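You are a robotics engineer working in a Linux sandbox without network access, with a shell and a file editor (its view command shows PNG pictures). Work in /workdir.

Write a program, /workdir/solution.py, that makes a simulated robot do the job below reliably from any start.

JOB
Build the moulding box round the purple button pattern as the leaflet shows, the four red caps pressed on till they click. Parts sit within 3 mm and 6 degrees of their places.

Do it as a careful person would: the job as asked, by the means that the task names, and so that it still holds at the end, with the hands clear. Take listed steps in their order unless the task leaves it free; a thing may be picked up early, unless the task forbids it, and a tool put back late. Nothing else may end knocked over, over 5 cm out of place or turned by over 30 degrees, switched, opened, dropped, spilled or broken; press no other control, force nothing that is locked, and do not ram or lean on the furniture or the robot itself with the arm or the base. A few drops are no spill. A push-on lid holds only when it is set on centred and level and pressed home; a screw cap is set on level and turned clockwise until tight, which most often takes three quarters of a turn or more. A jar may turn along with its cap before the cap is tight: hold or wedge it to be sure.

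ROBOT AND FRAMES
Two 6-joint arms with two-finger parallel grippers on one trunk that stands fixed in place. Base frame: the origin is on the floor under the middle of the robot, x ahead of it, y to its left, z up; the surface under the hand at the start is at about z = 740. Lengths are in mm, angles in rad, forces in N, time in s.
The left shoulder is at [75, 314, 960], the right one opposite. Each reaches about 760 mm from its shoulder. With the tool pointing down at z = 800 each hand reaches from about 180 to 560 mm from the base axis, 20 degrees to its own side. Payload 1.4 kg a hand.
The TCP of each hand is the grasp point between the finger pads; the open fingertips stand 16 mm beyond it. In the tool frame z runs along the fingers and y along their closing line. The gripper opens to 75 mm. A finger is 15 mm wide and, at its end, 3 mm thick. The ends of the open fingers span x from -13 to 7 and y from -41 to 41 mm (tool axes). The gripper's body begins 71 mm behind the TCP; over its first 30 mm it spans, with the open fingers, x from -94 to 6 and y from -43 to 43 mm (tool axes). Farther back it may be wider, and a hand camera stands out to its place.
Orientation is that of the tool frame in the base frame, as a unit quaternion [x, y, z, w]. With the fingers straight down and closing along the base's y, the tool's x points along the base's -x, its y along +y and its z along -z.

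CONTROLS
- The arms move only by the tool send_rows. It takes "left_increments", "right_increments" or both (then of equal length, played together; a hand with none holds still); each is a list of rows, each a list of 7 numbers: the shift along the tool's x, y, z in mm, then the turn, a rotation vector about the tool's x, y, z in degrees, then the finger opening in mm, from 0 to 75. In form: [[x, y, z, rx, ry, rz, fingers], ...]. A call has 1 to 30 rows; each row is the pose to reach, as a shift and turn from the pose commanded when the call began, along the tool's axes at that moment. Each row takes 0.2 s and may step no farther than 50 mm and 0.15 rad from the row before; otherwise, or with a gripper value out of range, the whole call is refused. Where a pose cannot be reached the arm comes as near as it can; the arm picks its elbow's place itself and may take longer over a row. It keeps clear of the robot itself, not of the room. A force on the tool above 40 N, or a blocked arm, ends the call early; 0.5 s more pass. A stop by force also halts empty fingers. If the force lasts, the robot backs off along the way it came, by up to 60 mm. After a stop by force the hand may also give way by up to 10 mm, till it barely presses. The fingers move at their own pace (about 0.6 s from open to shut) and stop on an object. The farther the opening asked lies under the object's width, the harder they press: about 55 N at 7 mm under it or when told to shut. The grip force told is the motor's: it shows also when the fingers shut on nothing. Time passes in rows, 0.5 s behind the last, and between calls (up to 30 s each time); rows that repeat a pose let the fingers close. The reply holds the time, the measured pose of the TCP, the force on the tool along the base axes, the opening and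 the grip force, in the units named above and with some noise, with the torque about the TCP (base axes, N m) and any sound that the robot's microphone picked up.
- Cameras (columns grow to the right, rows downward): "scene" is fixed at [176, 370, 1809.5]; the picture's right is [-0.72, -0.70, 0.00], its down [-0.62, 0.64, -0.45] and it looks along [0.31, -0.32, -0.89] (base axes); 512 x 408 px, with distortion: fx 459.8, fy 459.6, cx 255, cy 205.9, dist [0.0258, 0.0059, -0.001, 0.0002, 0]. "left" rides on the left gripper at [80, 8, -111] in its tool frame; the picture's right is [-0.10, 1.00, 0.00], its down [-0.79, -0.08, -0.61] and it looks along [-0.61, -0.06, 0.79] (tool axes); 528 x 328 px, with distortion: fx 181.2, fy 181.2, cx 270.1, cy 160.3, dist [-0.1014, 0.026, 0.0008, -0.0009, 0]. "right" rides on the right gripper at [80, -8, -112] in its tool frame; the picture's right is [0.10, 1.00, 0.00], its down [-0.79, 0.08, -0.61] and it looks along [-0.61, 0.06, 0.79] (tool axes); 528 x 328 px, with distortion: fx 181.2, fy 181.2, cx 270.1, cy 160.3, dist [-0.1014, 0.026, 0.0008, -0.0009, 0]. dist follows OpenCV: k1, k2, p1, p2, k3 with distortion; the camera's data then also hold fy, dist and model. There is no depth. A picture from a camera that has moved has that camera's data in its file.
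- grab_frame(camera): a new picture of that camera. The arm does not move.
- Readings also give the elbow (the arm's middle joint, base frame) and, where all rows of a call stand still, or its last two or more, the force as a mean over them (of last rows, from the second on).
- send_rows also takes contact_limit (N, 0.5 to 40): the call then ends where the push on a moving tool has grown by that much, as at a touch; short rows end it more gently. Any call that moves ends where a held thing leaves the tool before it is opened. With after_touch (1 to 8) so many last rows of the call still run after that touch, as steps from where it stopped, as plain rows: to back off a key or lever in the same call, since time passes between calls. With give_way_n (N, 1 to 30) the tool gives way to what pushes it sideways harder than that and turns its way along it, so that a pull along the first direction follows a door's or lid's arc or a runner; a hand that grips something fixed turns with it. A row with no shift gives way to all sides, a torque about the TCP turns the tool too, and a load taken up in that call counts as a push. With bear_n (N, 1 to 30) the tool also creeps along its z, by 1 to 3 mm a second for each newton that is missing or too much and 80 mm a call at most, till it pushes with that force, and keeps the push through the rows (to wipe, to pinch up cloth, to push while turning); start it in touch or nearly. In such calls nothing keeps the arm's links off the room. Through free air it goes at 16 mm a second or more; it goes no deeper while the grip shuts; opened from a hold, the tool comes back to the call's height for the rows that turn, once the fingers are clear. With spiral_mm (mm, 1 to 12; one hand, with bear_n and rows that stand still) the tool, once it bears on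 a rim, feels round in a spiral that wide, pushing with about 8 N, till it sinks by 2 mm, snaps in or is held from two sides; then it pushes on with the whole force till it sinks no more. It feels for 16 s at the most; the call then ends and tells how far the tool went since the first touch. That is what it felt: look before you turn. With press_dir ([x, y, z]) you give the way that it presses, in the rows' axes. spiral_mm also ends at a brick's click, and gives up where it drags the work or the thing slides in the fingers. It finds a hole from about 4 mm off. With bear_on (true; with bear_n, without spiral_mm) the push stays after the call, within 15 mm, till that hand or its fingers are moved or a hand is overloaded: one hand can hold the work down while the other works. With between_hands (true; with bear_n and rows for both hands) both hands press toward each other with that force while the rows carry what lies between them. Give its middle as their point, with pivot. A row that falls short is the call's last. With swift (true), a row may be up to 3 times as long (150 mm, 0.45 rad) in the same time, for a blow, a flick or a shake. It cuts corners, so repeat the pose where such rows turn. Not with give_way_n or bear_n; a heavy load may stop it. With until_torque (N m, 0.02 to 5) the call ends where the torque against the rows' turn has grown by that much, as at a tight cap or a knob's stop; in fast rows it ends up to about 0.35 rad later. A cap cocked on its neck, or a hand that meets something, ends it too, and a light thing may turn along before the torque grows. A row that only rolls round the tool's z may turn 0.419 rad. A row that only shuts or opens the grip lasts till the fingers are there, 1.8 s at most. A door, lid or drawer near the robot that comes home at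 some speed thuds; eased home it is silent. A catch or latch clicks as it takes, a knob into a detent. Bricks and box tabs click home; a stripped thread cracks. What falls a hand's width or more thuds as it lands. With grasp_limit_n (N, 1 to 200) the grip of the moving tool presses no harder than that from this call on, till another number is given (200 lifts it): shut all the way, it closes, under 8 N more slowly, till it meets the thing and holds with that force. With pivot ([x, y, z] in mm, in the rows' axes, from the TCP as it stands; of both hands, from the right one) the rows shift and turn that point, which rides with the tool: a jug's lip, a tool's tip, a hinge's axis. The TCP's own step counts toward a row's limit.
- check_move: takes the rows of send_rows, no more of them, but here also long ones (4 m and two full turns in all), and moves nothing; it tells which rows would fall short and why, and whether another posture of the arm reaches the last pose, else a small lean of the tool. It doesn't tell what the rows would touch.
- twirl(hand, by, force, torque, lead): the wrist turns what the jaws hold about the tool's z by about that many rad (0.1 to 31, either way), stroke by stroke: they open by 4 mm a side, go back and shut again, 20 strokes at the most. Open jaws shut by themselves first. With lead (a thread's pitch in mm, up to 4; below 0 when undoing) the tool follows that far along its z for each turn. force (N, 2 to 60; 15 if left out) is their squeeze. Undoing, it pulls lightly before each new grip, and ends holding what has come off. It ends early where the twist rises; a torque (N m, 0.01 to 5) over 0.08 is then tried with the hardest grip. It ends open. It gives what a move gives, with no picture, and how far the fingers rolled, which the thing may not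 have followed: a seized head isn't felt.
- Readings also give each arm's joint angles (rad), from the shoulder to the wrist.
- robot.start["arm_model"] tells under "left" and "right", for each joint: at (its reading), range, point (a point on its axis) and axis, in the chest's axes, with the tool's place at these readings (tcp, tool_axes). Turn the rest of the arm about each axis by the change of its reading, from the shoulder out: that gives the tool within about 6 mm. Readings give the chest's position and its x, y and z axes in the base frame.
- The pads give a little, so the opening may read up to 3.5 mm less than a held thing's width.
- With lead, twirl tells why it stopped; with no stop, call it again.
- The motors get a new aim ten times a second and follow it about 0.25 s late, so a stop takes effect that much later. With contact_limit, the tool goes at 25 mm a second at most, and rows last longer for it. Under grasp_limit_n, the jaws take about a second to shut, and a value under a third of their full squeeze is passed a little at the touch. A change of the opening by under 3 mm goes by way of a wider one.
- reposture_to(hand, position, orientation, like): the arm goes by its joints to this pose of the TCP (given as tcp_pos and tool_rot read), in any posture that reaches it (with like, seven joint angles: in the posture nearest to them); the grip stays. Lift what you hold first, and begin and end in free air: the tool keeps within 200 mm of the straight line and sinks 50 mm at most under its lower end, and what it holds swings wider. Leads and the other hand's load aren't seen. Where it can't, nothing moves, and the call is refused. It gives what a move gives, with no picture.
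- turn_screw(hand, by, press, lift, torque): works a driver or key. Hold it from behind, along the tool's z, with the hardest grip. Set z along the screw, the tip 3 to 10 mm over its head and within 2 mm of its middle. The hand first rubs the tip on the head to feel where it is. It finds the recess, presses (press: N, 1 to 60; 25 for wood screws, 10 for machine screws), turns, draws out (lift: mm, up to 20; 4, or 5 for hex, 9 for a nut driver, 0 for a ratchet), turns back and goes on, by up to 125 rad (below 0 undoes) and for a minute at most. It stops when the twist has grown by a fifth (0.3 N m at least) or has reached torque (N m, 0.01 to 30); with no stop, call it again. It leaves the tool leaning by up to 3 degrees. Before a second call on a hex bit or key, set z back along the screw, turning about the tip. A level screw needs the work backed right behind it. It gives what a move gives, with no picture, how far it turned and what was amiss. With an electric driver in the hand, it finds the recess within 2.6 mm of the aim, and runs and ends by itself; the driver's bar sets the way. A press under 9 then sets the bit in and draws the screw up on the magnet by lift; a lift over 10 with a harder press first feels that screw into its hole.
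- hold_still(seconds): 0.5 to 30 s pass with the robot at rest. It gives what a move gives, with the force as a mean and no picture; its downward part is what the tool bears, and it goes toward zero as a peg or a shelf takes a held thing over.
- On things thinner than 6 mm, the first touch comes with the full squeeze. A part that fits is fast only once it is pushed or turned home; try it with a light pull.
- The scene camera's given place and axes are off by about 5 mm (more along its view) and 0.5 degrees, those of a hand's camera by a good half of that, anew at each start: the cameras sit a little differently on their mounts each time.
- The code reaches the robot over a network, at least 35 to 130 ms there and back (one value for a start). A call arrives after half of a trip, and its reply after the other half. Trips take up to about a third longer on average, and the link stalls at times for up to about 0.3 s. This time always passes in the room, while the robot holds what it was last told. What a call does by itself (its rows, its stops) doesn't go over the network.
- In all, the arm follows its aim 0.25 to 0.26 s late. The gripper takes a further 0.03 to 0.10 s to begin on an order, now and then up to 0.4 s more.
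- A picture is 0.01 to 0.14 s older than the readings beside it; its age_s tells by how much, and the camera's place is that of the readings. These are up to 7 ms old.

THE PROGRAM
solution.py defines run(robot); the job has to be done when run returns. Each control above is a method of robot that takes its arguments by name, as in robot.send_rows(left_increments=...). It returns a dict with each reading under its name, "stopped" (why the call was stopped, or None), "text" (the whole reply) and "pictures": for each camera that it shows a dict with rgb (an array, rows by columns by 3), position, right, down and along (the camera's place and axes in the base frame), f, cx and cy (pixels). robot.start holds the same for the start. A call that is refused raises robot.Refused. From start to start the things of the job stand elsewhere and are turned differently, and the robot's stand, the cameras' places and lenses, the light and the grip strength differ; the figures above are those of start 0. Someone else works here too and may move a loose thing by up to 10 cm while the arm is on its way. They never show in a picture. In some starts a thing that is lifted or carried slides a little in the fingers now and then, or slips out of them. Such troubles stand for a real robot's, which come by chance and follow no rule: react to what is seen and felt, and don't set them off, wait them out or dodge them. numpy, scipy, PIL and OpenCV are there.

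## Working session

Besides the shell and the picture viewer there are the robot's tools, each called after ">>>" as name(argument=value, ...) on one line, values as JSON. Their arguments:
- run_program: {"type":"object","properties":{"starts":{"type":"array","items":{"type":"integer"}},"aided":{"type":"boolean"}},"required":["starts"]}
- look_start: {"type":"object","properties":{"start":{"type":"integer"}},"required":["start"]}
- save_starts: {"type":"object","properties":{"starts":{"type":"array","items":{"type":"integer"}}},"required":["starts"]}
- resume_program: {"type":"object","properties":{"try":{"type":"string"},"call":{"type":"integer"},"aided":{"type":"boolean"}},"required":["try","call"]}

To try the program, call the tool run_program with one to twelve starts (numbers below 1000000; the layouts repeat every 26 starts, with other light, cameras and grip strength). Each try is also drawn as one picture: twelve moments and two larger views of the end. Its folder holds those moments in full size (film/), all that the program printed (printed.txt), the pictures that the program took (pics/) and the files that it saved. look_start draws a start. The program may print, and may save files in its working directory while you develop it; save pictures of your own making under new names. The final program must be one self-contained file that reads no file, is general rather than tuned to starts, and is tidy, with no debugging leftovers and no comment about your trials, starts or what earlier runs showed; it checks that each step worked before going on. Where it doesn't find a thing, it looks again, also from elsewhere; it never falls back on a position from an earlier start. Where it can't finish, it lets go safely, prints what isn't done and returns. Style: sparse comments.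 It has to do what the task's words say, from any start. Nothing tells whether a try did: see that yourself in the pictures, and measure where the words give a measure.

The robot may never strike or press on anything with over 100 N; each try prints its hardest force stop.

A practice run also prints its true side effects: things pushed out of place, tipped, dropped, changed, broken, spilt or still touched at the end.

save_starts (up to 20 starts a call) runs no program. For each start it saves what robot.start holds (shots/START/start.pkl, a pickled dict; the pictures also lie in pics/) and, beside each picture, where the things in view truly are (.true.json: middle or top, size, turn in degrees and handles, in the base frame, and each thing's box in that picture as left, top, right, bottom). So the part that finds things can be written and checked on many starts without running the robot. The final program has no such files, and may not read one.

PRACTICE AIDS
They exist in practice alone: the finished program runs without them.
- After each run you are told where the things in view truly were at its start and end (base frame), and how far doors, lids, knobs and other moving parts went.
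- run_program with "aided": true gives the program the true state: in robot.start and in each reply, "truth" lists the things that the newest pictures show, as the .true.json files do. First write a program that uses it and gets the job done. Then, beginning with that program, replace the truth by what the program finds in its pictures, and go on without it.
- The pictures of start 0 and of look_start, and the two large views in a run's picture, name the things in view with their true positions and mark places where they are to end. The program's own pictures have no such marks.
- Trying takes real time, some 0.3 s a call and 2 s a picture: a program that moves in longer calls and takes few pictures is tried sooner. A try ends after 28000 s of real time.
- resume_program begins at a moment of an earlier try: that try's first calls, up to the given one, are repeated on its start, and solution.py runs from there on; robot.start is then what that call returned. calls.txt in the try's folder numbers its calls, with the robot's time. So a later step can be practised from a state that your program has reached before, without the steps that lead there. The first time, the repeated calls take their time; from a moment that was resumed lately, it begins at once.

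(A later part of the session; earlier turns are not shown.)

```bash
cd /workdir && cat src/8_plan.py src/9_job.py src/x_log.py
```

```text
# ---------------------------------------------------------------- planning

BULK = np.array([(0, 0, 0), (-94, 0, -65), (95, 0, -100), (-41, -85, -166), (-41, 85, -166), (-125, 0, -166)], float)


def rocked(tools, pivots, ways):
    """Each tool pose raised, turned across and about its closing line and twisted, in each way: ways x poses."""
    closing = tools[..., :3, 1]
    rises, rolls, pitches, twists = (np.reshape(column, (-1,) + (1,) * closing.ndim) for column in np.transpose(ways))
    vectors = np.radians(rolls * unit(np.cross(Z, closing)) + pitches * closing)
    R = Rotation.from_rotvec((twists * Z + 0 * closing).reshape(-1, 3), True) * Rotation.from_rotvec(vectors.reshape(-1, 3))
    R = R.as_matrix().reshape(vectors.shape + (3,))
    motions = np.zeros(vectors.shape[:-1] + (4, 4))
    motions[..., :3, :3], motions[..., 3, 3] = R, 1
    motions[..., :3, 3] = pivots - (R @ pivots[..., None])[..., 0] + rises * Z
    return motions @ tools


def reach_cost(arm, tools, rise, leniency=0.0, fussy=0.3):
    """What speaks against these tool poses and those just above them; infinite out of reach."""
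    cost = np.full(tools.shape[:-2], np.inf)
    usable = (tools[..., 2, 2] < -0.3) & (np.abs(tools[..., 2, 1]) < 0.45)
    low = tools[usable]
    high = low.copy()
    high[:, 2, 3] += np.broadcast_to(rise, usable.shape)[usable]
    q = arm.rough_joints(low)
    slack = np.minimum(arm.kin.slack(q), arm.kin.slack(arm.rough_joints(high)) + 0.02) + leniency
    cost[usable] = np.where(slack > 0.08, (np.maximum(0.22 - slack, 0) / 0.07) ** 2, np.inf) + 3 * (1 + low[:, 2, 2])
    cost[usable] += fussy * (np.maximum(1.15 - q[:, 2], 0) / 0.25) ** 2
    ahead = placed(inverse(arm.calibration.stand) @ low, BULK)[..., 0].min(1) - 165
    cost[usable] += np.where(ahead > -65, np.maximum(-ahead, 0) / 6, np.inf)
    for pose, penalty in arm.barred:
        near = np.linalg.norm(placed(low, BULK) - apply(pose, BULK), axis=-1).max(1) < 45
        cost[usable] += np.where(near, penalty, 0)
    return cost


def tightness(room):
    return np.where(room > 0, 2.5 * np.exp(-np.abs(room) / 1.5), np.inf)


def room_cost(arm, tools, opening, ground, leniency=0.0):
    points, needed = hand_points(round(opening))
    points = placed(tools, points)
    near_robot = (apply(inverse(arm.calibration.stand), points)[..., 0] < 130) & (points[..., 2] < 50)
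    return tightness((np.where(near_robot, -9, ground.clearance(points)) - needed).min(-1) + leniency)


def cheapest(arm, tools, cost, openings, ground, leniency=0.0):
    """Of several tool poses for each grasp (ways x grasps), the best one that has room, and its cost."""
    tools, cost = tools.reshape(-1, len(openings), 4, 4), cost.reshape(-1, len(openings))
    finite = np.isfinite(cost)
    tried = finite & (cost.argsort(0).argsort(0) < 2000 // max(finite.any(0).sum(), 1) + 3)
    total = np.full(cost.shape, np.inf)
    for opening in np.unique(openings):
        some = tried & (openings == opening)
        total[some] = cost[some] + room_cost(arm, tools[some], opening, ground, leniency)
    return tools[total.argmin(0), np.arange(len(openings))], total.min(0)


def takings(arm, part, ground, twists=(0,)):
    """For each grasp, the tool pose that takes the part where it lies, and the cost.

    With a twist the jaws, wide open, stand across the part at that angle and turn it as they shut.
    """
    kind = part.kind
    grasps, widths, costs = kind.grasps
    tools = (part.pose @ kind.spins[:None if kind.round else 1])[:, None] @ grasps
    ways = np.array(list(itertools.product([0], [0] if kind.round else np.linspace(-1, 1, 9) * kind.rock, [0], twists)))
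    tools = rocked(tools, tools[..., :3, :3] @ PINCH + tools[..., :3, 3], ways)
    aslant = 3 * (ways[:, 1] / kind.rock) ** 2 + np.abs(ways) @ [0, 1 / 8, 0, 1 / 15]
    cost = reach_cost(arm, tools, 25) + aslant[:, None, None] + 4 * tools[..., 2, 1] ** 2 + costs
    if any(twists):
        return cheapest(arm, tools, cost, 0 * widths + 75, Ground([part.body()], ground))
    return cheapest(arm, tools, cost, widths + 7, ground)


def seatings(arm, kind, seat, grasps, widths, ground, leniency=0.0):
    """For each grasp, the tool pose at which the part is let go in its seat, and the cost."""
    ways, costs = kind.lets * [1.0, 1, 1, 0], kind.lets[:, 3, None, None]
    ways[:, 0] += np.abs(kind.points[:, 1]).max() * np.sin(np.radians(np.hypot(ways[:, 1], ways[:, 2])))
    tools = rocked((seat @ kind.spins)[:, None] @ grasps, seat[:3, 3], ways)
    cost = reach_cost(arm, tools, (kind.entry + 5 - kind.lets[:, 0])[:, None, None], leniency / 30, 1.0)
    return cheapest(arm, tools, 1.5 * cost + costs, widths + 4, ground, leniency)


def set_downs(kind, ground):
    """Poses in which a part can be left to wait, their costs, and for each the poses that it then counts as."""
    spots = np.array(list(itertools.product(range(-170, 101, 15), range(-340, 341, 15), [0])))
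    around = np.array([turn(Z, a) @ X * r for a in range(0, 360, 12) for r in np.linspace(0, kind.radius + 12, 9)])
    near, far = (ground.height.ravel()[ground.cells(spots[:, None] + around * s)] for s in (1, 1 + 45 / kind.radius))
    crowding, chosen = (far > 10).mean(1), []
    for i in np.argsort(crowding + RNG.random(len(spots)) / 50):
        if np.abs(near[i]).max() < 0.5 and all(norm(spots[i] - spots[k]) > 55 for k in chosen):
            chosen.append(i)
    flat = Ground([Body(Shape([box((-99, 99), (-99, 99), (TABLE, 0), "board")]))])
    rests = [(np.eye(4), {"pin": 4, "short wall": 2, "notched wall": 2}.get(kind.name, 0))]
    if kind.round:
        rests.append((settled(kind, frame(R=turn(Y, 90)) @ frame(-kind.middle), flat), 2))
    if kind.round and kind.name != "pin":
        rests += [(dropped(kind, frame(R=turn(Y, tilt)), flat), 1.5) for tilt in (-14, 14)]
    options = []
    for i in chosen[:20]:
        upright = len(options) + np.arange(24)
        for (pose, cost), yaw in itertools.product(rests, range(0, 360, 15)):
            alike = upright if kind.round and pose[2, 2] > 0.9 else np.full(24, len(options))
            options.append((frame(spots[i], turn(Z, yaw)) @ pose, cost + 6 * crowding[i], alike))
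    for x, y in itertools.product(sum(RACKS.values(), ()), range(RACK_Y - 60, RACK_Y + 61, 15)):
        pose = frame((x, y, 0), turn(Z, 90))
        if kind.name in RACKS and ground.lift(apply(pose, kind.points)) < 0.5:
            options.append((pose, abs(y - RACK_Y) / 60, np.full(24, len(options))))
    if not options:
        raise Trouble(f"there is no room to set the {kind.name} down")
    return tuple(map(np.array, zip(*options)))


class Route:
    """The cheapest way to bring a part to its seat, with set-downs for a new grasp or the other arm if need be.

    With no seat, any set-down that keeps clear of the given points will do.
    """

    HOP = 6.0

    def __init__(self, arms, part, ground, seat=None, keep_clear=None):
        self.arms, self.part, self.kind, self.ground = arms, part, part.kind, ground
        self.seat, self.keep_clear = seat, keep_clear
        grasps, widths, _ = self.kind.grasps
        self.direct = np.array([np.inf * widths if seat is None else seatings(arm, self.kind, seat, grasps, widths, ground)[1]
                                for arm in arms])

    def stops(self):
        """The set-down poses, the cost of going on from each, and the cost of going on with each arm and grasp."""
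        kind, (grasps, widths, grip_costs) = self.kind, self.kind.grasps
        poses, base, alike = set_downs(kind, self.ground)
        table = np.full((len(self.arms), len(poses), len(grasps)), np.inf)
        hands = [hand_points(round(width + 7)) for width in widths]
        for up in np.unique(poses[:, 2].round(3), axis=0):
            floor = tightness(np.array([(points @ (up @ g)[:3] + up @ g[:, 3] - needed).min()
                                        for g, (points, needed) in zip(grasps, hands)]))
            rows, columns = np.flatnonzero((poses[:, 2].round(3) == up).all(1)), np.flatnonzero(np.isfinite(floor))
            for k, arm in enumerate(self.arms):
                table[k][np.ix_(rows, columns)] = reach_cost(arm, poses[rows, None] @ grasps[columns], 25) + floor[columns]
        if self.seat is None:
            clear = [kind.shape.clearance(apply(inverse(pose), self.keep_clear), 9).min() > 7 for pose in poses]
            onward = np.where(clear, base, np.inf)
            return poses, onward, (table + onward[:, None]).min(1)
        holding = self.direct
        for _ in range(3):
            onward = (table + (holding + grip_costs)[:, None]).min((0, 2))[alike].min(1) + base + self.HOP
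            holding = np.minimum(self.direct, (table + onward[:, None]).min(1))
        return poses, onward, holding

    def first_grasp(self, ground=None):
        """(cost, arm, tool pose, index of the grasp) with which to begin."""
        tools, costs = map(np.array, zip(*[takings(arm, self.part, ground or self.ground) for arm in self.arms]))
        if self.kind.name == "bridge" and (costs + self.direct).min() > 5:
            for k, arm in enumerate(self.arms):
                others, twisted = takings(arm, self.part, ground or self.ground, (-40, -20, 20, 40))
                tools[k][twisted < costs[k]], costs[k] = others[twisted < costs[k]], np.minimum(costs[k], twisted)
        total = costs + self.direct
        if total.min() > costs.min() + self.HOP + 2:
            total = costs + self.stops[2]
        k, grasp = np.unravel_index(total.argmin(), total.shape)
        return total[k, grasp], self.arms[k], tools[k, grasp], grasp

    def release(self, arm, grasp, width):
        """(tool pose, whether that is the seat) for the part as it is held; None if there is no place for it."""
        best = (np.inf, None, False)
        if self.seat is not None:
            tools, costs = seatings(arm, self.kind, self.seat, grasp[None], np.array([width]), self.ground, 1.0)
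            best = (costs[0], tools[0], True)
        if best[0] > self.HOP + 4:
            poses, onward, _ = self.stops
            tools = poses @ grasp
            cost = reach_cost(arm, tools, 25, 0.03) + onward
            some = np.argsort(cost)[:300]
            cost = cost[some] + room_cost(arm, tools[some], width + 7, self.ground, 1.0)
            if cost.min() < best[0] - 2:
                best = (cost.min(), tools[some[cost.argmin()]], False)
        return best[1:] if np.isfinite(best[0]) else None


def next_route(arms, bench, parts, seat):
    """The route to take next toward filling the seat: that of one of the parts, or of another that is in its way."""
    options = []
    for part in parts:
        route = Route(arms, part, bench.ground(part), seat)
        options.append((route.first_grasp()[0], len(options), route))
    for _, _, route in options[:] if min(options)[0] > 9 else ():
        part = route.part
        near = [p for p in bench.standing(part) if p.seat is None and norm(p.middle - part.middle) < 130 + p.kind.radius]
        near = sorted(near, key=lambda p: norm(p.middle - part.middle) - p.kind.radius)[:4]
        for group in [*itertools.combinations(near, 1), *itertools.combinations(near[:3], 2)]:
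            if Route.HOP * len(group) + 2 > min(options)[0]:
                break
            cost, _, tool, grasp = route.first_grasp(bench.ground(part, *group))
            if cost + Route.HOP * len(group) < min(options)[0]:
                hand = apply(tool, hand_points(round(part.kind.grasps[1][grasp] + 10))[0])
                for other in group:
                    aside = Route(arms, other, bench.ground(other), None, hand)
                    options.append((cost + Route.HOP * len(group) + aside.first_grasp()[0] / 2, len(options), aside))
    return min(options)[2] if np.isfinite(min(options)[0]) else None


# ---------------------------------------------------------------- the job

STEPS = ([("pattern", frame((0, 0, POCKET), turn(Z, -90)))]
         + [("cone", frame((x, y, PLATE))) for x, y in PEGS]
         + [("notched wall", frame((x, 0, PLATE), turn(Z, 90))) for x in (52, -52)]
         + [("short wall", frame((0, y, PLATE))) for y in (-68, 68)]
         + [("cap", frame((x, y, POST))) for x, y in POSTS]
         + [("bridge", frame((0, 0, PLATE + NOTCH - 4.6))), ("pin", frame((0, 0, POCKET + 16)))])


def tolerances(shift, degrees):
    return np.r_[np.ones(3) * shift, np.ones(3) * np.radians(degrees)]


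def squeezed(kind, in_hand, grasp):
    """The part's pose in the tool's frame once the jaws have centred and aligned it."""
    axis = unit(in_hand[1, :3] * [1, 1, 0]) if kind.round else grasp[:3, 1]
    centre = apply(in_hand @ grasp, PINCH)
    return pivoted(centre, np.r_[0, -centre[1], 0, rotvec(swing(in_hand[:3, :3] @ axis, Y))]) @ in_hand


def misfit(kind, pose, seat):
    """How far a part is from its seat: sideways and upward in mm, and in degrees."""
    offset = apply(pose, kind.middle) - apply(seat, kind.middle)
    turned = min(norm(gap(pose, seat @ spin)[3:]) for spin in kind.spins)
    return np.array([norm(offset[:2]), offset[2], angle(pose[:3, 2], Z) if kind.round else math.degrees(turned)])


class Job(Cell):
    def roomy(self, arm, tool, width, ground, extras):
        """The widest of these openings at which the fingers have room."""
        openings = [min(width + extra, 75) for extra in extras]
        return next((w for w in openings if room_cost(arm, tool[None], w, ground)[0] < 1), openings[-1])

    def gauge(self, arm, picture):
        """Measure how the held part sits between the jaws, and whether it has slid since it was taken."""
        tool, R = picture.tool, twice(picture.tool[:3, :3])
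        body, still = Body(arm.held.kind.shape, tool @ arm.anchor, True), self.bench.bodies() + picture.robot[:1]
        best = None
        for shift, degrees, searches in ((0.7, 0.6, ()), (4, 6, (NARROW,)), (10, 15, (WIDE, NARROW))):
            spread = spread_of((shift, 0.25, shift), (0.4, degrees, 0.4))
            fit = Fit([(picture, [body], still)], apply(tool, PINCH), R @ spread @ R.T, (3, 2, 2), searches)
            note('gauge', shift, fit.quality, fit.count, deg(fit.nudge), 'sd', deg(np.sqrt(fit.spread.diagonal())))  #dbg
            if fit.quality > 0.55 and (best is None or fit.quality > best.quality - 0.02):
                best, arm.in_hand = fit, inverse(tool) @ fit.motion @ body.pose
                slid = norm(fit.nudge[:3]) > 2 or norm(fit.nudge[3:]) > 0.03
                if searches and slid:
                    note('SLID')  #dbg
                    arm.anchor = arm.in_hand
                if fit.quality > 0.75 and (searches or not slid):
                    break
        keep(picture, arm, self.bench)  #dbg
        return best is not None

    def fetch(self, route):
        """Take the route's part. The arm that holds it, or None if things have turned out to lie otherwise."""
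        part, kind, bench = route.part, route.kind, self.bench
        cost, arm, tool, index = route.first_grasp()
        grasp, width, planned = kind.grasps[0][index], kind.grasps[1][index], part.pose
        twisted = not kind.round and abs((inverse(planned) @ tool)[:3, 1] @ np.cross(grasp[:3, 1], Z)) > 0.25
        opening = 75 if twisted else self.roomy(arm, tool, width, route.ground, (18, 14, 10, 7))
        tips = apply(tool, hand_points(round(opening))[0])[:, 2].min()
        rise = max(apply(planned, kind.points)[:, 2].max() - tips + 12, 20)
        note('FETCH', kind.name, arm.side, cost, part.middle, 'lean', angle(tool[:3, 2], -Z), 'opening', opening, 'rise', rise)  #dbg
        if not self.move(arm, shifted(tool, rise * Z), opening):
            arm.barred.append((tool, 8))
            return None
        pictures = [self.look(arm)]
        bench.review(pictures)
        if part.pose is None or not bench.locate(part, pictures):
            part.pose = None
            return None
        if np.abs(placed(np.array([part.pose, planned]), kind.points).T @ [1, -1]).max() > 5:
            return None
        tool = part.pose @ inverse(planned) @ tool
        tolerance, off = tolerances(1.5, 2.5), np.inf
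        for _ in range(3 * arm.lower(tool, pace=8)):
            arm.settle(tool, PINCH, tolerance, tries=6)
            picture, planned = self.look(arm), part.pose
            if not bench.locate(part, pictures + [picture], 1.5):
                arm.follow(arm.column(arm.tool(), rise))
                return None
            tool = part.pose @ inverse(planned) @ tool
            off = np.abs(arm.errors(tool, PINCH, tolerance)[0]).max()
            if off < 1.3:
                break
        if off < 2.5:
            arm.rest(0)
            arm.send([arm.command])
        note('shut', off, arm.opening, width)  #dbg
        if not width - 4.5 < arm.opening < width + 1.5:
            arm.barred.append((tool, 4))
            arm.rest(opening)
            arm.follow(arm.column(arm.tool(), rise))
            return None
        arm.held, arm.held_width = part, width
        arm.in_hand = squeezed(kind, inverse(arm.tool()) @ part.pose, grasp)
        bench.parts.remove(part)
        picture = self.look(arm, touching=True)
        arm.in_hand = arm.anchor = squeezed(kind, inverse(picture.tool) @ part.pose, grasp)
        self.gauge(arm, picture)
        arm.follow(arm.column(arm.tool(), 30))
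        self.gauge(arm, self.look(arm))
        return arm

    def align(self, arm, goal, above, tolerance):
        """Hover with the held part where the shoulder will bring it to a pose."""
        for _ in range(5):
            taken = arm.in_hand
            self.gauge(arm, self.look(arm, True))
            tool, foot = goal @ inverse(arm.in_hand), arm.in_hand[:3, 3]
            error = arm.errors(tool, foot, tolerance, above)[0]
            note('ALIGN', deg(error * tolerance))  #dbg
            if np.abs(error).max() < 1.3:
                break
            arm.settle(tool, foot, tolerance, above)

    def insert(self, arm, goal, seat):
        """Let the held part into its seat as far as the goal."""
        kind = arm.held.kind
        depth = max(kind.entry - (apply(goal, kind.points)[:, 2].min() - seat[2, 3]), 0)
        mouth = shifted(goal, depth * Z)
        tolerance = tolerances((0.3, 0.3, 2), (1.5, 1.5, 10) if kind.round else (0.6, 0.6, 0.25))
        self.move(arm, shifted(mouth, 12 * Z) @ inverse(arm.in_hand))
        self.gauge(arm, self.look(arm, True))
        for attempt in range(6):
            arm.lower(shifted(mouth, 5 * Z) @ inverse(arm.in_hand))
            self.align(arm, mouth, 4.5, tolerance)
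            foot = arm.in_hand[:3, 3]
            arm.plunge(foot, apply(arm.tool(), foot)[2] - mouth[2, 3] + min(depth + 2, 7))
            note('PLUNGED read', deg(gap(arm.tool() @ arm.in_hand, mouth)))  #dbg
            picture = self.look(arm, True, True)
            self.gauge(arm, picture)
            sunk = mouth[2, 3] - apply(picture.tool, arm.in_hand[:3, 3])[2]
            note('PLUNGED', deg(gap(picture.tool @ arm.in_hand, mouth)))  #dbg
            if sunk > min(depth - 1.5, 2.5):
                break
            arm.follow(arm.column(arm.tool(), 10), gently=True)
        arm.lower(goal @ inverse(arm.in_hand), 3)
        note('LOWERED read', deg(gap(arm.tool() @ arm.in_hand, goal)))  #dbg
        if kind.name == "cap":
            for force in (6, 12, 18, 24, 30):
                if arm.press(arm.in_hand[:3, 3], [force - 3, force]):
                    break
        arm.rest()
        picture = self.look(arm, True, True)
        self.gauge(arm, picture)
        note('LOWERED', deg(gap(picture.tool @ arm.in_hand, goal)))  #dbg

    def let_go(self, arm):
        part, tool = arm.held, arm.tool()
        opening = self.roomy(arm, tool, arm.held_width, self.bench.ground(), (14, 10, 7, 5))
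        part.pose, arm.held = tool @ arm.in_hand, None
        self.bench.parts.append(part)
        arm.rest(opening)
        arm.follow(arm.column(arm.tool(), 40), gently=True)
        return part

    def deliver(self, arm, route):
        plan = route.release(arm, inverse(arm.in_hand), arm.held_width)
        tool, final = plan or (route.part.pose @ inverse(arm.in_hand), False)
        goal = tool @ arm.in_hand
        note('DELIVER', final, goal[:3, 3], 'tilt', angle(goal[:3, 2], Z), 'lean', angle(tool[:3, 2], -Z))  #dbg
        if final:
            self.insert(arm, goal, route.seat)
        else:
            self.move(arm, shifted(goal, 16 * Z) @ inverse(arm.in_hand))
            self.gauge(arm, self.look(arm))
            self.align(arm, shifted(goal, 14 * Z), 4, tolerances((0.6, 0.6, 2), 1.5))
            arm.lower(goal @ inverse(arm.in_hand), 2)
        part = self.let_go(arm)
        if final:
            part.pose = min((route.seat @ spin for spin in part.kind.spins), key=lambda T: norm(gap(T, goal)[3:]))
            fit = self.bench.measure(part, [self.look(arm, True)], spread_of((1, 1, 3), 3), (NARROW,))
            off = misfit(part.kind, part.pose, route.seat)
            note('CHECK', part.kind.name, fit.quality, fit.count, off, deg(fit.nudge))  #dbg
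            if fit.quality > 0.5 and (np.abs(off) < (2.2, 2.2, 4.5)).all():
                part.seat = route.seat
                return True
        else:
            part.pose = settled(part.kind, part.pose, self.bench.ground(part))
            self.bench.locate(part, [self.look(arm)])
        return False

    def loose(self, name):
        """The loose parts of a kind, looked for afresh if none is known."""
        def known():
            return [part for part in self.bench.standing() if part.kind.name == name and part.seat is None]
        if not known():
            self.bench.discover([self.overview()])
        if not known():
            self.survey()
        if not known():
            raise Trouble(f"no loose {name} was found")
        return known()

    def fill(self, name, seat):
        for _ in range(10):
            try:
                route = next_route(self.arms, self.bench, self.loose(name), seat)
                if route is None:
                    raise Trouble(f"the {name} can't be brought to its place")
                arm = self.fetch(route)
                if arm and self.deliver(arm, route):
                    return
            except Dropped:
                note('DROPPED')  #dbg
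                for arm in self.arms:
                    if arm.held:
                        self.bench.parts.append(Part(arm.held.kind))
                        arm.held = None
                        arm.follow(arm.column(arm.tool(), 40))
        raise Trouble(f"the {name} would not go into its place")


import pickle, time, traceback
np.set_printoptions(precision=2, suppress=True, linewidth=220)
class Tap:
    """Development only: records every call."""
    def __init__(self, robot):
        self.inner, self.start, self.Refused, self.log, self.calls = robot, robot.start, robot.Refused, [('start', {}, robot.start)], 0
        self.file = open('trace.txt', 'w'); self.t = 0; self.truth = robot.start.get('truth'); self.kept = {}
    def __getattr__(self, name):
        if name.startswith('__'): raise AttributeError(name)
        def call(**kw):
            r = getattr(self.inner, name)(**kw); self.log.append((name, kw, r)); self.calls += 1
            self.t = r.get('time_s', self.t)
            if name == 'grab_frame': self.truth = r.get('truth')
            extra = [l for l in r['text'].split('\n') if not l.startswith(('left_', 'right_', 'left joints', 'right joints', 'time_s', 'chest', 'truth', 'stops so far')) and name != 'grab_frame']
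            if extra: note('TEXT', ' | '.join(extra)[:400])
            return r
        return call
    def __reduce__(self): return (str, ('tap',))
TAP = None
def note(*a):
    if TAP: print(f'[{TAP.calls} {TAP.t:.0f}s]', *[f'{x:.2f}' if isinstance(x, float) else x for x in a], file=TAP.file, flush=True)
def keep(picture, arm, bench):
    if TAP: TAP.kept[TAP.calls] = dict(pose=picture.pose, side=arm and arm.side, tool=arm and picture.pose @ inverse(arm.mount), opening=arm and arm.opening, q=arm and arm.q, balance=arm and arm.balance,
        held=arm and arm.held and (arm.held.kind.name, arm.in_hand), parts=[(p.kind.name, p.pose, p.seat is not None) for p in bench.parts])
def logged(f):
    def run(robot):
        global TAP
        TAP = Tap(robot)
        try: f(TAP)
        except BaseException:
            note(traceback.format_exc()); print(traceback.format_exc()[-600:])
        finally:
            pickle.dump((TAP.log, TAP.kept), open('log.pkl', 'wb')); print('cpu', round(time.process_time()), 'calls', TAP.calls)
    return run
def deg(v): return np.asarray(v) * [1, 1, 1, 57.3, 57.3, 57.3]
def _kind(name): return KINDS[name]
class _P(pickle.Pickler):
    def persistent_id(self, o): return 'robot' if isinstance(o, Tap) else ('kind', o.name) if isinstance(o, Kind) else ('cls', o.__name__) if isinstance(o, type) and globals().get(o.__name__) is o else None
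class _U(pickle.Unpickler):
    def persistent_load(self, i): return TAP if i == 'robot' else KINDS[i[1]] if i[0] == 'kind' else globals()[i[1]]
def checkpoint(job, k):
    fixture, job.bench.fixture = job.bench.fixture, None
    with open(f'state_{k}_{TAP.calls}.pkl', 'wb') as f: _P(f).dump(job)
    job.bench.fixture = fixture
def restore(path):
    job = _U(open(path, 'rb')).load(); job.bench.fixture = Ground([Body(BOARD), Body(BASE)])
    if TAP: TAP.calls = int(path.split('_')[-1][:-4]); open(f'first_{TAP.calls}', 'w')
    return job
```

```bash
cd /workdir && cat w/e5.py && cat w/sub.py && cat w/s.sh && cat w/p1.py && ls runs | tail -20 && df -h /workdir | tail -1
```

```text
def which(robot):
    K = pickle.load(open('/workdir/w/keys.pkl', 'rb')); p = robot.start['pictures']['scene']
    return min(K, key=lambda i: norm(np.subtract(K[i], [*p['position'], p['f'], p['cx'] * 10, p['cy'] * 10])))

@logged
def run(robot):
    i = which(robot)
    name = {2: 'cone', 10: 'cone', 11: 'cone', 20: 'cap', 3: 'cap', 5: 'cap', 9: 'pattern', 13: 'pattern', 14: 'short wall', 16: 'short wall', 17: 'notched wall', 21: 'notched wall'}[i]
    job = Job(robot); job.orient(); job.survey(); rng = np.random.default_rng(i)
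    for seat in [s for n, s in STEPS if n == name]:
        arm = None
        for _ in range(6):
            route = next_route(job.arms, job.bench, job.loose(name), seat)
            arm = job.fetch(route)
            if not arm: continue
            tool, final = route.release(arm, inverse(arm.in_hand), arm.held_width)
            if final: break
            job.deliver(arm, route)
        goal = tool @ arm.in_hand; kind = arm.held.kind; arm.snapped = False
        note('GOAL', name, goal[:3, 3], 'lean', angle(tool[:3, 2], -Z), 'ray', apply(tool, arm.in_hand[:3, 3]) - (tool @ arm.mount)[:3, 3], 'q', arm.joints(tool))
        depth = max(kind.entry - (apply(goal, kind.points)[:, 2].min() - seat[2, 3]), 0)
        mouth = shifted(goal, depth * Z)
        tolerance = tolerances((0.35, 0.35, 4.5), (2.5, 2.5, 20) if kind.round else (1.5, 1.5, 0.3))
        job.move(arm, shifted(mouth, 18 * Z) @ inverse(arm.in_hand))
        job.gauge(arm, job.look(arm, True))
        for trial in range(5 if name == 'cap' else 16):
            a = rng.uniform(0, 6.28); off = np.array([math.cos(a), math.sin(a), 0]) * (rng.uniform(0.3, 2.0) if name != 'cap' else 2.4 - 0.6 * trial)
            aim = shifted(mouth, off); c0 = TAP.calls
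            arm.lower(shifted(aim, 7 * Z) @ inverse(arm.in_hand))
            job.align(arm, aim, 7, tolerance)
            foot = arm.in_hand[:3, 3]; c1 = TAP.calls
            e = arm.errors(mouth @ inverse(arm.in_hand), foot, tolerance, 7)[0] * tolerance
            def read(): return deg(gap(arm.tool() @ arm.in_hand, mouth))
            arm.plunge(foot, apply(arm.tool(), foot)[2] - mouth[2, 3] + 4); R = [read()]
            for drive, force in ((6, 0), (2, 3), (2, 6)):
                if R[-1][2] < -3.8 - force / 6: break
                arm.wiggle(foot, drive, force); R.append(read())
            arm.rest()
            p = job.look(arm, True, True); job.gauge(arm, p)
            note('TRIAL', c1 - c0, 'aimed', -deg(e)[[0, 1, 5]], 'first', R[0][:2], 'z', np.array(R)[:, 2], 'seen', deg(gap(p.tool @ arm.in_hand, mouth)), arm.snapped)
            sunk = mouth[2, 3] - (p.tool @ arm.in_hand)[2, 3]
            if name == 'cap' and (sunk > 4 or arm.snapped):
                for force in (8, 12, 16):
                    if not arm.snapped: arm.press(foot, [force - 3, force])
                arm.rest(); break
            arm.follow(arm.column(arm.tool(), 15 + max(sunk, 0)), gently=True)
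        part = job.let_go(arm); part.pose = part.seat = seat
        fit = job.bench.measure(part, [job.look(arm, True)], spread_of((1, 1, 3), 3), (NARROW,))
        note('CHECK', fit.quality, fit.count, deg(fit.nudge))
        if name != 'cap': break
def sub(f, a, b, n=1):
    f='/workdir/src/'+f if '/' not in f else f
    s=open(f).read(); assert s.count(a)>=1, (f,a); open(f,'w').write(s.replace(a,b,n))
def between(f, a, b, new):
    f='/workdir/src/'+f if '/' not in f else f
    s=open(f).read(); i=s.index(a); j=s.index(b,i) if b else len(s); open(f,'w').write(s[:i]+new+s[j:])
grep -E "=====|FETCH|DELIVER|PLUNGED \[|LOWERED \[|CHECK|TEXT|DROPPED|gone|found|press|shut|Error|Trouble" runs/$1/trace.txt | cut -c1-170
exec(open('/workdir/w/dev.py').read())
class R: pass
def seats():
    q=turn(Z,90)
    return ([('pattern',frame((0,0,POCKET),turn(Z,-90)))]+[('cone',frame((x,y,PLATE))) for x,y in PEGS]
      +[('notched wall',frame((x,0,PLATE),q)) for x in (52,-52)]+[('short wall',frame((0,y,PLATE))) for y in (-68,68)]
      +[('cap',frame((x,y,POST))) for x,y in POSTS]+[('bridge',frame((0,0,PLATE+NOTCH-4))),('pin',frame((0,0,POCKET+16)))])
def setup(i):
    r=R(); r.start=pickle.load(open(f'/workdir/shots/{i}/start.pkl','rb'))
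    b,ps=true_parts(i); arms=[Arm(r,s) for s in SIDES]
    for a in arms: a.calibration.stand=frame(-b)
    bench=Bench(); bench.parts=ps
    for p in ps:
        if p.tilt>50: p.pose=settled(p.kind,p.pose,bench.ground(p))
    return b,bench,arms
def desc(arm,T):
    q=arm.rough_joints(T); return f"{arm.side[0]} lean {angle(T[:3,2],-Z):.0f} bend {q[2]-.24:.2f} j4 {q[4]-1.57:.2f} j5 {q[5]:.2f}"
if __name__=='__main__':
  for i in map(int,sys.argv[1:]):
    b,bench,arms=setup(i); print('== layout',i,b); t=time.process_time()
    for name,seat in seats():
        c=[p for p in bench.parts if p.kind.name==name and p.seat is None]
        if not c: continue
        line=f'{name:12s} '; worst=0
        for hop in range(5):
            r=next_route(arms,bench,c,seat)
            if r is None: p=c[0]; line+=f'NO ROUTE at {p.middle} take {[takings(a,p,bench.ground(p))[1].min() for a in arms]} seat {Route(arms,p,bench.ground(p),seat).direct.min(1)}'; worst=99; break
            cost,arm,T,g=r.first_grasp(); p=r.part; worst=max(worst,cost)
            G,W,_=p.kind.grasps; out=r.release(arm,G[g],W[g]); P=T@inverse(G[g])
            line+=f'[{cost:.1f}] {p.kind.name} w{W[g]:.0f} {desc(arm,T)} rock {angle(P[:3,2],p.pose[:3,2]):.0f} tw {0 if p.kind.round else angle(P[:3,0],p.pose[:3,0]):.0f} -> '
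            if out is None: line+='NO RELEASE'; worst=99; break
            P=out[0]@inverse(G[g]); line+=desc(arm,out[0])
            if out[1]: line+=f' up {P[2,3]-seat[2,3]:.0f} tilt {angle(P[:3,2],Z):.0f}'; break
            line+=f' PARK {P[:3,3]} {heading(P[:3,0]):.0f} tilt {angle(P[:3,2],Z):.0f}\n             '; p.pose=settled(p.kind,P,bench.ground(p))
        p.pose=p.seat=seat
        if worst>6 or hop or len(sys.argv)<4: print(line)
    print('cpu',round(time.process_time()-t))
015_start17
015_start2
015_start20
015_start21
015_start3
015_start5
015_start9
016_start11
017_start10
017_start11
017_start13
017_start14
017_start16
017_start17
017_start2
017_start20
017_start21
017_start3
017_start5
017_start9
/dev/vda        252G  3.9G   78G   5% /
```

View /workdir/start0/pics/000_scene.png

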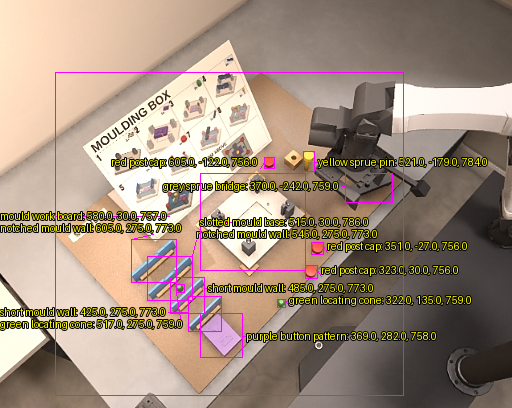

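```bash
cd /workdir && for s in 2 10 20 3 9 14 17; do echo "-- $s"; grep -E "GOAL|TRIAL|CHECK" runs/017_start$s/trace.txt | cut -c1-175 | head -12; done
```

```text
-- 2
[34 90s] GOAL cone [-0. 54. 20.] lean 6.60 ray [  17.71   60.91 -134.33] q [0.3  1.04 1.05 1.03 1.42 1.72]
[51 112s] TRIAL 11 aimed [-0.17  0.4  -0.55] first [-0.42  0.42] z [-0.14 -6.1 ] seen [-0.24 -0.91 -6.82 -0.25  0.68 -0.62] False
[63 123s] TRIAL 8 aimed [ 0.57 -0.47 -0.02] first [-0.57  0.06] z [-4.08] seen [-0.34 -0.16 -4.65 -0.05  0.45  0.  ] False
[78 138s] TRIAL 10 aimed [-0.8  -1.35 -0.04] first [-1.31 -1.13] z [-1.38 -7.25] seen [ 0.09 -0.95 -6.97 -0.01  0.09 -0.07] False
[88 150s] TRIAL 5 aimed [ 0.07  0.11 -0.19] first [-0.61  0.46] z [-1.6  -7.21] seen [-0.37 -0.8  -6.89  0.16  0.6  -0.11] False
[99 163s] TRIAL 6 aimed [ 0.04  1.27 -0.1 ] first [-0.02  1.26] z [ 0.19 -6.71] seen [ 0.32 -0.78 -6.85  0.01  0.2  -0.14] False
[107 171s] TRIAL 4 aimed [-0.09 -0.42 -0.17] first [-1.38 -0.09] z [-6.5] seen [-0.3  -0.24 -6.65  0.2   0.35 -0.16] False
[120 184s] TRIAL 8 aimed [-1.39  0.21 -0.5 ] first [-1.51  0.31] z [-0.14 -6.84] seen [-0.18 -0.91 -6.93 -0.07  0.14 -0.44] False
[131 196s] TRIAL 6 aimed [-0.98  0.51 -0.27] first [-1.28  0.46] z [-0.45 -6.45] seen [-0.3  -0.86 -6.9  -0.08  0.24 -0.29] False
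[144 214s] TRIAL 6 aimed [ 1.78 -0.35 -0.55] first [ 1.51 -0.25] z [-0.22 -0.16 -0.87 -1.68] seen [ 1.78 -1.95  0.46 -0.57  0.68 -0.61] False
[166 236s] TRIAL 17 aimed [-0.48  0.55 -0.83] first [-0.78  0.53] z [-0.98 -7.01] seen [-0.26 -0.82 -6.97 -0.18  0.36 -0.83] False
[179 249s] TRIAL 9 aimed [-0.22  0.84 -1.02] first [-0.81  0.29] z [-3.97] seen [-0.36 -0.21 -4.21  0.17  0.5  -1.04] False
-- 10
[36 94s] GOAL cone [-0. 54. 20.] lean 0.66 ray [   9.08   81.81 -135.24] q [0.16 0.88 1.33 0.92 1.57 1.73]
[59 123s] TRIAL 15 aimed [ 1.02 -0.1  -0.34] first [ 1.89 -0.27] z [2.95 2.87 2.42 1.78] seen [ 2.44 -1.1   3.37 -1.58 -0.31 -0.8 ] False
[73 141s] TRIAL 7 aimed [ 0.58 -0.05  0.04] first [ 1.85 -0.26] z [3.72 4.04 3.5  2.78] seen [ 2.39 -1.84  5.34 -0.39  0.22 -0.3 ] False
[95 165s] TRIAL 15 aimed [-0.53 -0.3  -0.89] first [ 1.03 -0.54] z [4.66 4.5  4.25 3.38] seen [ 1.66 -1.95  5.34 -0.74 -0.36 -1.39] False
[109 183s] TRIAL 7 aimed [-0.41 -1.76  0.3 ] first [ 1.18 -2.07] z [4.57 4.55 4.25 3.54] seen [ 1.78 -2.35  5.3  -1.37 -0.09 -0.24] False
[123 200s] TRIAL 7 aimed [-1.66  0.89 -0.71] first [-0.02  0.56] z [4.65 4.88 4.3  3.65] seen [ 0.68  0.07  5.08 -1.48  0.2  -0.85] False
[139 218s] TRIAL 9 aimed [ 0.53 -0.7  -0.29] first [ 2.99 -1.06] z [4.49 4.52 4.01 3.15] seen [ 3.02 -1.56  5.27 -1.61  0.46 -0.6 ] False
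[157 238s] TRIAL 11 aimed [-1.52 -0.77 -0.24] first [ 0.74 -1.14] z [4.61 4.5  4.11 3.22] seen [ 0.82 -1.63  5.11 -1.88  0.78 -0.41] False
[170 255s] TRIAL 6 aimed [ 1.25 -1.75 -0.16] first [ 3.82 -2.05] z [4.71 4.83 4.09 3.21] seen [ 3.82 -2.41  5.37 -2.07  0.99 -0.42] False
[186 275s] TRIAL 9 aimed [ 1.27  0.99 -0.42] first [3.21 0.67] z [4.29 4.41 4.01 3.08] seen [ 3.81  0.23  5.19 -2.82  0.94 -0.42] False
[201 293s] TRIAL 8 aimed [ 1.53  1.3  -0.88] first [3.8  0.91] z [4.43 4.37 3.86 2.95] seen [ 4.15  0.66  5.09 -2.4   1.31 -0.93] False
[215 311s] TRIAL 7 aimed [ 0.55  1.38 -0.48] first [2.99 0.87] z [4.82 4.71 3.92 2.91] seen [ 3.26  0.63  5.14 -2.99  1.32 -0.57] False
-- 20
[37 98s] GOAL cap [52. 68. 68.] lean 31.29 ray [109.29 -69.43 -71.06] q [ 0.45  0.92  1.11  0.57  1.52 -0.02]
[63 136s] TRIAL 17 aimed [-0.29  2.32  0.01] first [-0.2   2.35] z [ 0.31  0.33 -0.56 -1.5 ] seen [ 3.82 -0.72  0.9   0.26  0.58 -0.22] False
[73 147s] TRIAL 5 aimed [-1.36  0.13 -0.62] first [-1.71  0.4 ] z [-1.4 -5.9] seen [-0.27 -0.11 -4.94 -0.35  0.19 -0.71] False
[79 154s] CHECK 1.00 90 [ 0.03  0.02  0.2  -0.1  -0.46  0.15]
[90 183s] GOAL cap [ 52. -68.  68.] lean 29.31 ray [131.08   6.82 -76.15] q [0.42 0.9  1.12 0.65 1.75 0.37]
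[104 205s] TRIAL 6 aimed [ 2.08  1.77 -0.11] first [2.03 1.78] z [ 0.74  0.62  0.03 -0.91] seen [ 6.94  3.27  0.67 -0.03 -0.51  0.01] False
[115 217s] TRIAL 6 aimed [-1.59 -0.11 -0.19] first [-1.95 -0.26] z [ 0.14 -4.97] seen [ 0.22  0.06 -5.03 -0.2  -0.01 -0.13] False
[122 226s] CHECK 0.93 85 [ 0.25 -0.   -0.06 -0.09 -0.22  0.43]
[133 244s] GOAL cap [-52.  68.  68.] lean 24.82 ray [ 88.35  86.83 -86.82] q [ 0.7   0.88  1.14  0.69  1.53 -0.02]
[147 266s] TRIAL 6 aimed [-1.71  1.51  0.12] first [-2.23  1.59] z [ 0.74  0.6   0.02 -0.93] seen [ 0.93  4.08  0.65  0.18 -0.66  0.16] False
[162 282s] TRIAL 10 aimed [ 1.81  0.56 -1.52] first [1.45 0.36] z [ 0.93 -4.67] seen [ 0.1   0.36 -4.97 -0.92 -0.05 -1.4 ] False
[168 289s] CHECK 1.00 84 [-0.05  0.12  0.17 -0.    0.15  0.01]
-- 3
[36 101s] GOAL cap [52. 68. 68.] lean 36.11 ray [122.6  -58.95 -63.16] q [0.57 0.93 1.12 0.44 1.69 0.16]
[82 169s] TRIAL 38 aimed [ 1.91  1.51 22.81] first [3.22 0.01] z [10.34 10.8   9.49  6.86] seen [ 2.   -8.02 10.98  0.61  1.8  20.49] False
[134 242s] TRIAL 45 aimed [-0.95  3.02 -4.91] first [-1.02  3.05] z [-0.19 -0.51 -1.34 -2.47] seen [ 0.61  1.88  0.58 -1.99 -3.14 -5.44] False
[183 310s] TRIAL 44 aimed [-0.18 -0.   -2.24] first [-0.58  0.32] z [-1.81 -5.06] seen [-0.    0.1  -4.38 -2.27 -4.03 -2.35] False
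[191 320s] CHECK 1.00 89 [-0.56  0.24  0.53  0.45  0.28  0.28]
[204 352s] GOAL cap [ 52. -68.  68.] lean 18.45 ray [   1.74  -42.87 -149.03] q [0.15 0.96 1.06 0.99 1.29 1.82]
[222 372s] TRIAL 12 aimed [-2.1  -1.21 -0.19] first [-1.86 -1.77] z [-0.83 -6.21] seen [ 0.56 -0.57 -6.09  0.17 -0.28 -0.25] False
[228 379s] CHECK 1.00 76 [-0.03 -0.01  0.09 -3.07  1.09  0.29]
[240 398s] GOAL cap [-52.  68.  68.] lean 7.05 ray [  21.06  -65.85 -135.46] q [0.53 0.88 1.14 1.04 1.47 1.84]
[257 422s] TRIAL 9 aimed [1.76 1.44 0.54] first [2.1  1.58] z [-0.04 -0.34 -0.84 -1.75] seen [4.47 3.92 0.17 1.34 0.17 0.45] False
[273 439s] TRIAL 11 aimed [-1.91  0.65  0.97] first [-1.32  0.72] z [ 0.39 -5.2 ] seen [ 0.07  0.25 -5.26  1.29  0.71  0.76] False
[279 446s] CHECK 1.00 80 [-0.08 -0.24 -0.22 -1.7   0.96 -0.01]
-- 9
[36 104s] GOAL pattern [ 0.    0.   17.18] lean 42.07 ray [ -9.23 142.36 -52.99] q [ 0.38  1.09  1.    0.63  0.9  -1.08]
[59 136s] TRIAL 16 aimed [ 0.87 -0.42 -0.02] first [ 0.12 -0.39] z [-1.67 -5.29] seen [ 0.22 -0.01 -4.92  0.39  0.38 -0.14] False
[73 152s] TRIAL 9 aimed [-0.93 -0.82  0.01] first [-0.99 -0.48] z [-0.26 -4.32] seen [ 0.21  0.27 -4.88  0.62  0.41 -0.12] False
[97 175s] TRIAL 19 aimed [-0.34 -1.99  0.  ] first [-0.66 -2.12] z [-1.12 -5.35] seen [ 0.33  0.09 -4.7   0.43  0.33  0.26] False
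[111 190s] TRIAL 9 aimed [ 1.16 -1.43  0.03] first [ 0.42 -1.89] z [-1.29 -6.01] seen [ 0.38  0.05 -4.98  0.47  0.52  0.16] False
[123 202s] TRIAL 8 aimed [ 1.38  0.57 -0.02] first [-0.51 -0.13] z [-6.05] seen [ 0.16  0.13 -5.23  0.35  1.03 -0.05] False
[136 216s] TRIAL 8 aimed [-0.69  0.36  0.04] first [-0.96  0.27] z [-1.12 -5.31] seen [ 0.36  0.56 -4.85  0.79  0.51 -0.25] False
[152 231s] TRIAL 12 aimed [ 2.03  0.34 -0.02] first [ 0.32 -0.18] z [-4.86] seen [ 0.17  0.01 -5.02  0.23  1.18  0.04] False
[168 248s] TRIAL 11 aimed [ 1.97 -0.08  0.03] first [ 0.19 -0.62] z [-3.61 -5.87] seen [ 0.68  0.78 -5.1   0.62  0.81 -0.06] False
[185 265s] TRIAL 12 aimed [-0.15  1.65  0.02] first [-0.76  1.33] z [-1.68 -5.39] seen [ 0.51  0.83 -5.31  0.46  1.03 -0.41] False
[197 278s] TRIAL 7 aimed [-0.04  1.57 -0.03] first [-0.61  1.07] z [-2.22 -5.36] seen [ 0.42  0.89 -5.01  0.56  0.57 -0.39] False
[209 291s] TRIAL 7 aimed [ 0.12  1.81 -0.03] first [-0.76  1.46] z [-2.48 -6.06] seen [ 0.23  0.93 -5.08  0.68  0.94 -0.35] False
-- 14
[38 92s] GOAL short wall [  0. -68.  20.] lean 38.66 ray [133.14   5.75 -76.75] q [0.37 0.66 1.76 0.13 1.79 0.31]
[60 119s] TRIAL 14 aimed [ 0.1  -0.58  0.09] first [0.71 0.09] z [  1.25   0.41 -12.16] seen [ -1.8    0.78 -13.47  -0.63   0.71   0.14] False
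[79 142s] TRIAL 12 aimed [-0.64 -1.87 -0.01] first [ 0.01 -1.59] z [ 0.2  -0.05 -0.46 -1.25] seen [ 1.32 -1.56  0.33 -1.63 -0.66 -0.24] False
[96 162s] TRIAL 10 aimed [-0.58 -0.73  0.15] first [-0.1  -0.73] z [ 0.47 -0.16 -0.57 -1.66] seen [ 3.24 -1.22  0.14 -1.61  0.04 -0.14] False
[114 183s] TRIAL 11 aimed [-0.12 -1.46 -0.03] first [ 0.15 -1.66] z [-0.67 -1.62 -2.28 -2.86] seen [ 4.08 -1.85 -0.41 -1.2  -0.65 -0.37] False
[137 205s] TRIAL 18 aimed [-1.23  0.21  0.01] first [-0.36  0.83] z [ -2.8  -12.21] seen [  0.73   1.06 -11.33  -0.62   0.47   0.5 ] False
[153 221s] TRIAL 11 aimed [-0.07 -0.42 -0.14] first [ 0.64 -0.26] z [ -0.71 -10.45] seen [ 0.71  1.04 -9.75 -0.94  0.91  0.57] False
[166 239s] TRIAL 6 aimed [-0.9  -1.05 -0.22] first [-0.19 -0.75] z [-0.33 -1.24 -1.9  -2.6 ] seen [ 4.19 -1.52 -0.6  -1.65 -0.85 -0.71] False
[176 250s] TRIAL 5 aimed [-1.02  0.63  0.03] first [-0.16  1.42] z [ -2.26 -11.41] seen [  0.87   1.   -11.02  -0.93   0.45   0.33] False
[187 262s] TRIAL 6 aimed [ 0.    1.52 -0.04] first [-0.17  1.56] z [ -3.19 -11.91] seen [  0.71   0.97 -11.52  -1.2    1.3    0.49] False
[197 273s] TRIAL 5 aimed [ 0.34 -0.1  -0.29] first [1.78 0.93] z [ -1.76 -11.93] seen [  1.12   0.98 -11.3   -0.68   0.8    0.39] False
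[206 283s] TRIAL 4 aimed [-2.2   0.22  0.2 ] first [-1.16  0.93] z [ -2.28 -11.2 ] seen [  1.08   1.06 -10.66  -0.49   0.38   0.46] False
-- 17
[34 84s] GOAL notched wall [52.  0. 36.] lean 36.80 ray [140.22 -48.15 -96.01] q [0.37 0.9  1.15 0.45 1.8  0.25]
[54 106s] TRIAL 14 aimed [ 0.68 -0.34  0.1 ] first [ 0.21 -0.3 ] z [ 0.07 -7.38] seen [-0.5  -0.06 -7.76  0.32  0.98  0.43] False
[67 119s] TRIAL 8 aimed [-1.15 -0.32 -0.11] first [-1.02 -0.66] z [ 1.29 -8.3 ] seen [-0.49 -0.24 -9.45  0.25  0.73  0.46] False
[88 141s] TRIAL 15 aimed [0.34 1.02 0.04] first [0.12 0.77] z [ -0.4   -0.91 -16.19] seen [ -0.64   0.5  -16.26   0.88   0.71   0.63] False
[106 160s] TRIAL 13 aimed [-0.82  0.79  0.12] first [-0.26  0.54] z [-0.15 -9.4 ] seen [ -0.47  -0.03 -10.08   0.55   0.39   0.37] False
[130 184s] TRIAL 19 aimed [ 0.32 -0.17  0.1 ] first [-0.06 -0.05] z [ -1.52 -10.11] seen [ -0.59  -0.12 -11.15   0.67   0.56   0.47] False
[148 201s] TRIAL 13 aimed [-0.22  1.   -0.05] first [-0.13  0.49] z [ 0.14 -8.99] seen [ -0.57  -0.03 -10.1    0.1    0.99   0.41] False
[161 218s] TRIAL 6 aimed [2.17 1.18 0.03] first [2.12 1.01] z [ 0.6   0.72 -0.69 -1.88] seen [ 8.79 -0.15  0.1   0.64 -1.23  0.02] False
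[176 233s] TRIAL 10 aimed [ 0.31 -0.14  0.02] first [ 0.01 -0.41] z [-0.35 -9.89] seen [ -0.53  -0.22 -10.86   0.13   0.72   0.44] False
[192 250s] TRIAL 11 aimed [-0.77 -0.5  -0.01] first [-0.46 -0.66] z [ -0.42 -11.28] seen [ -0.57  -0.49 -12.04   0.04   0.84   0.46] False
[209 268s] TRIAL 12 aimed [0.91 0.34 0.15] first [0.18 0.28] z [ -2.27 -10.12] seen [ -0.62   0.37 -11.11   0.24   0.79   0.39] False
[222 285s] TRIAL 6 aimed [ 0.7   1.33 -0.  ] first [0.44 1.19] z [  0.45  -0.09  -1.78 -26.45] seen [ -0.85   0.6  -26.01   1.36   0.73   0.59] False
```

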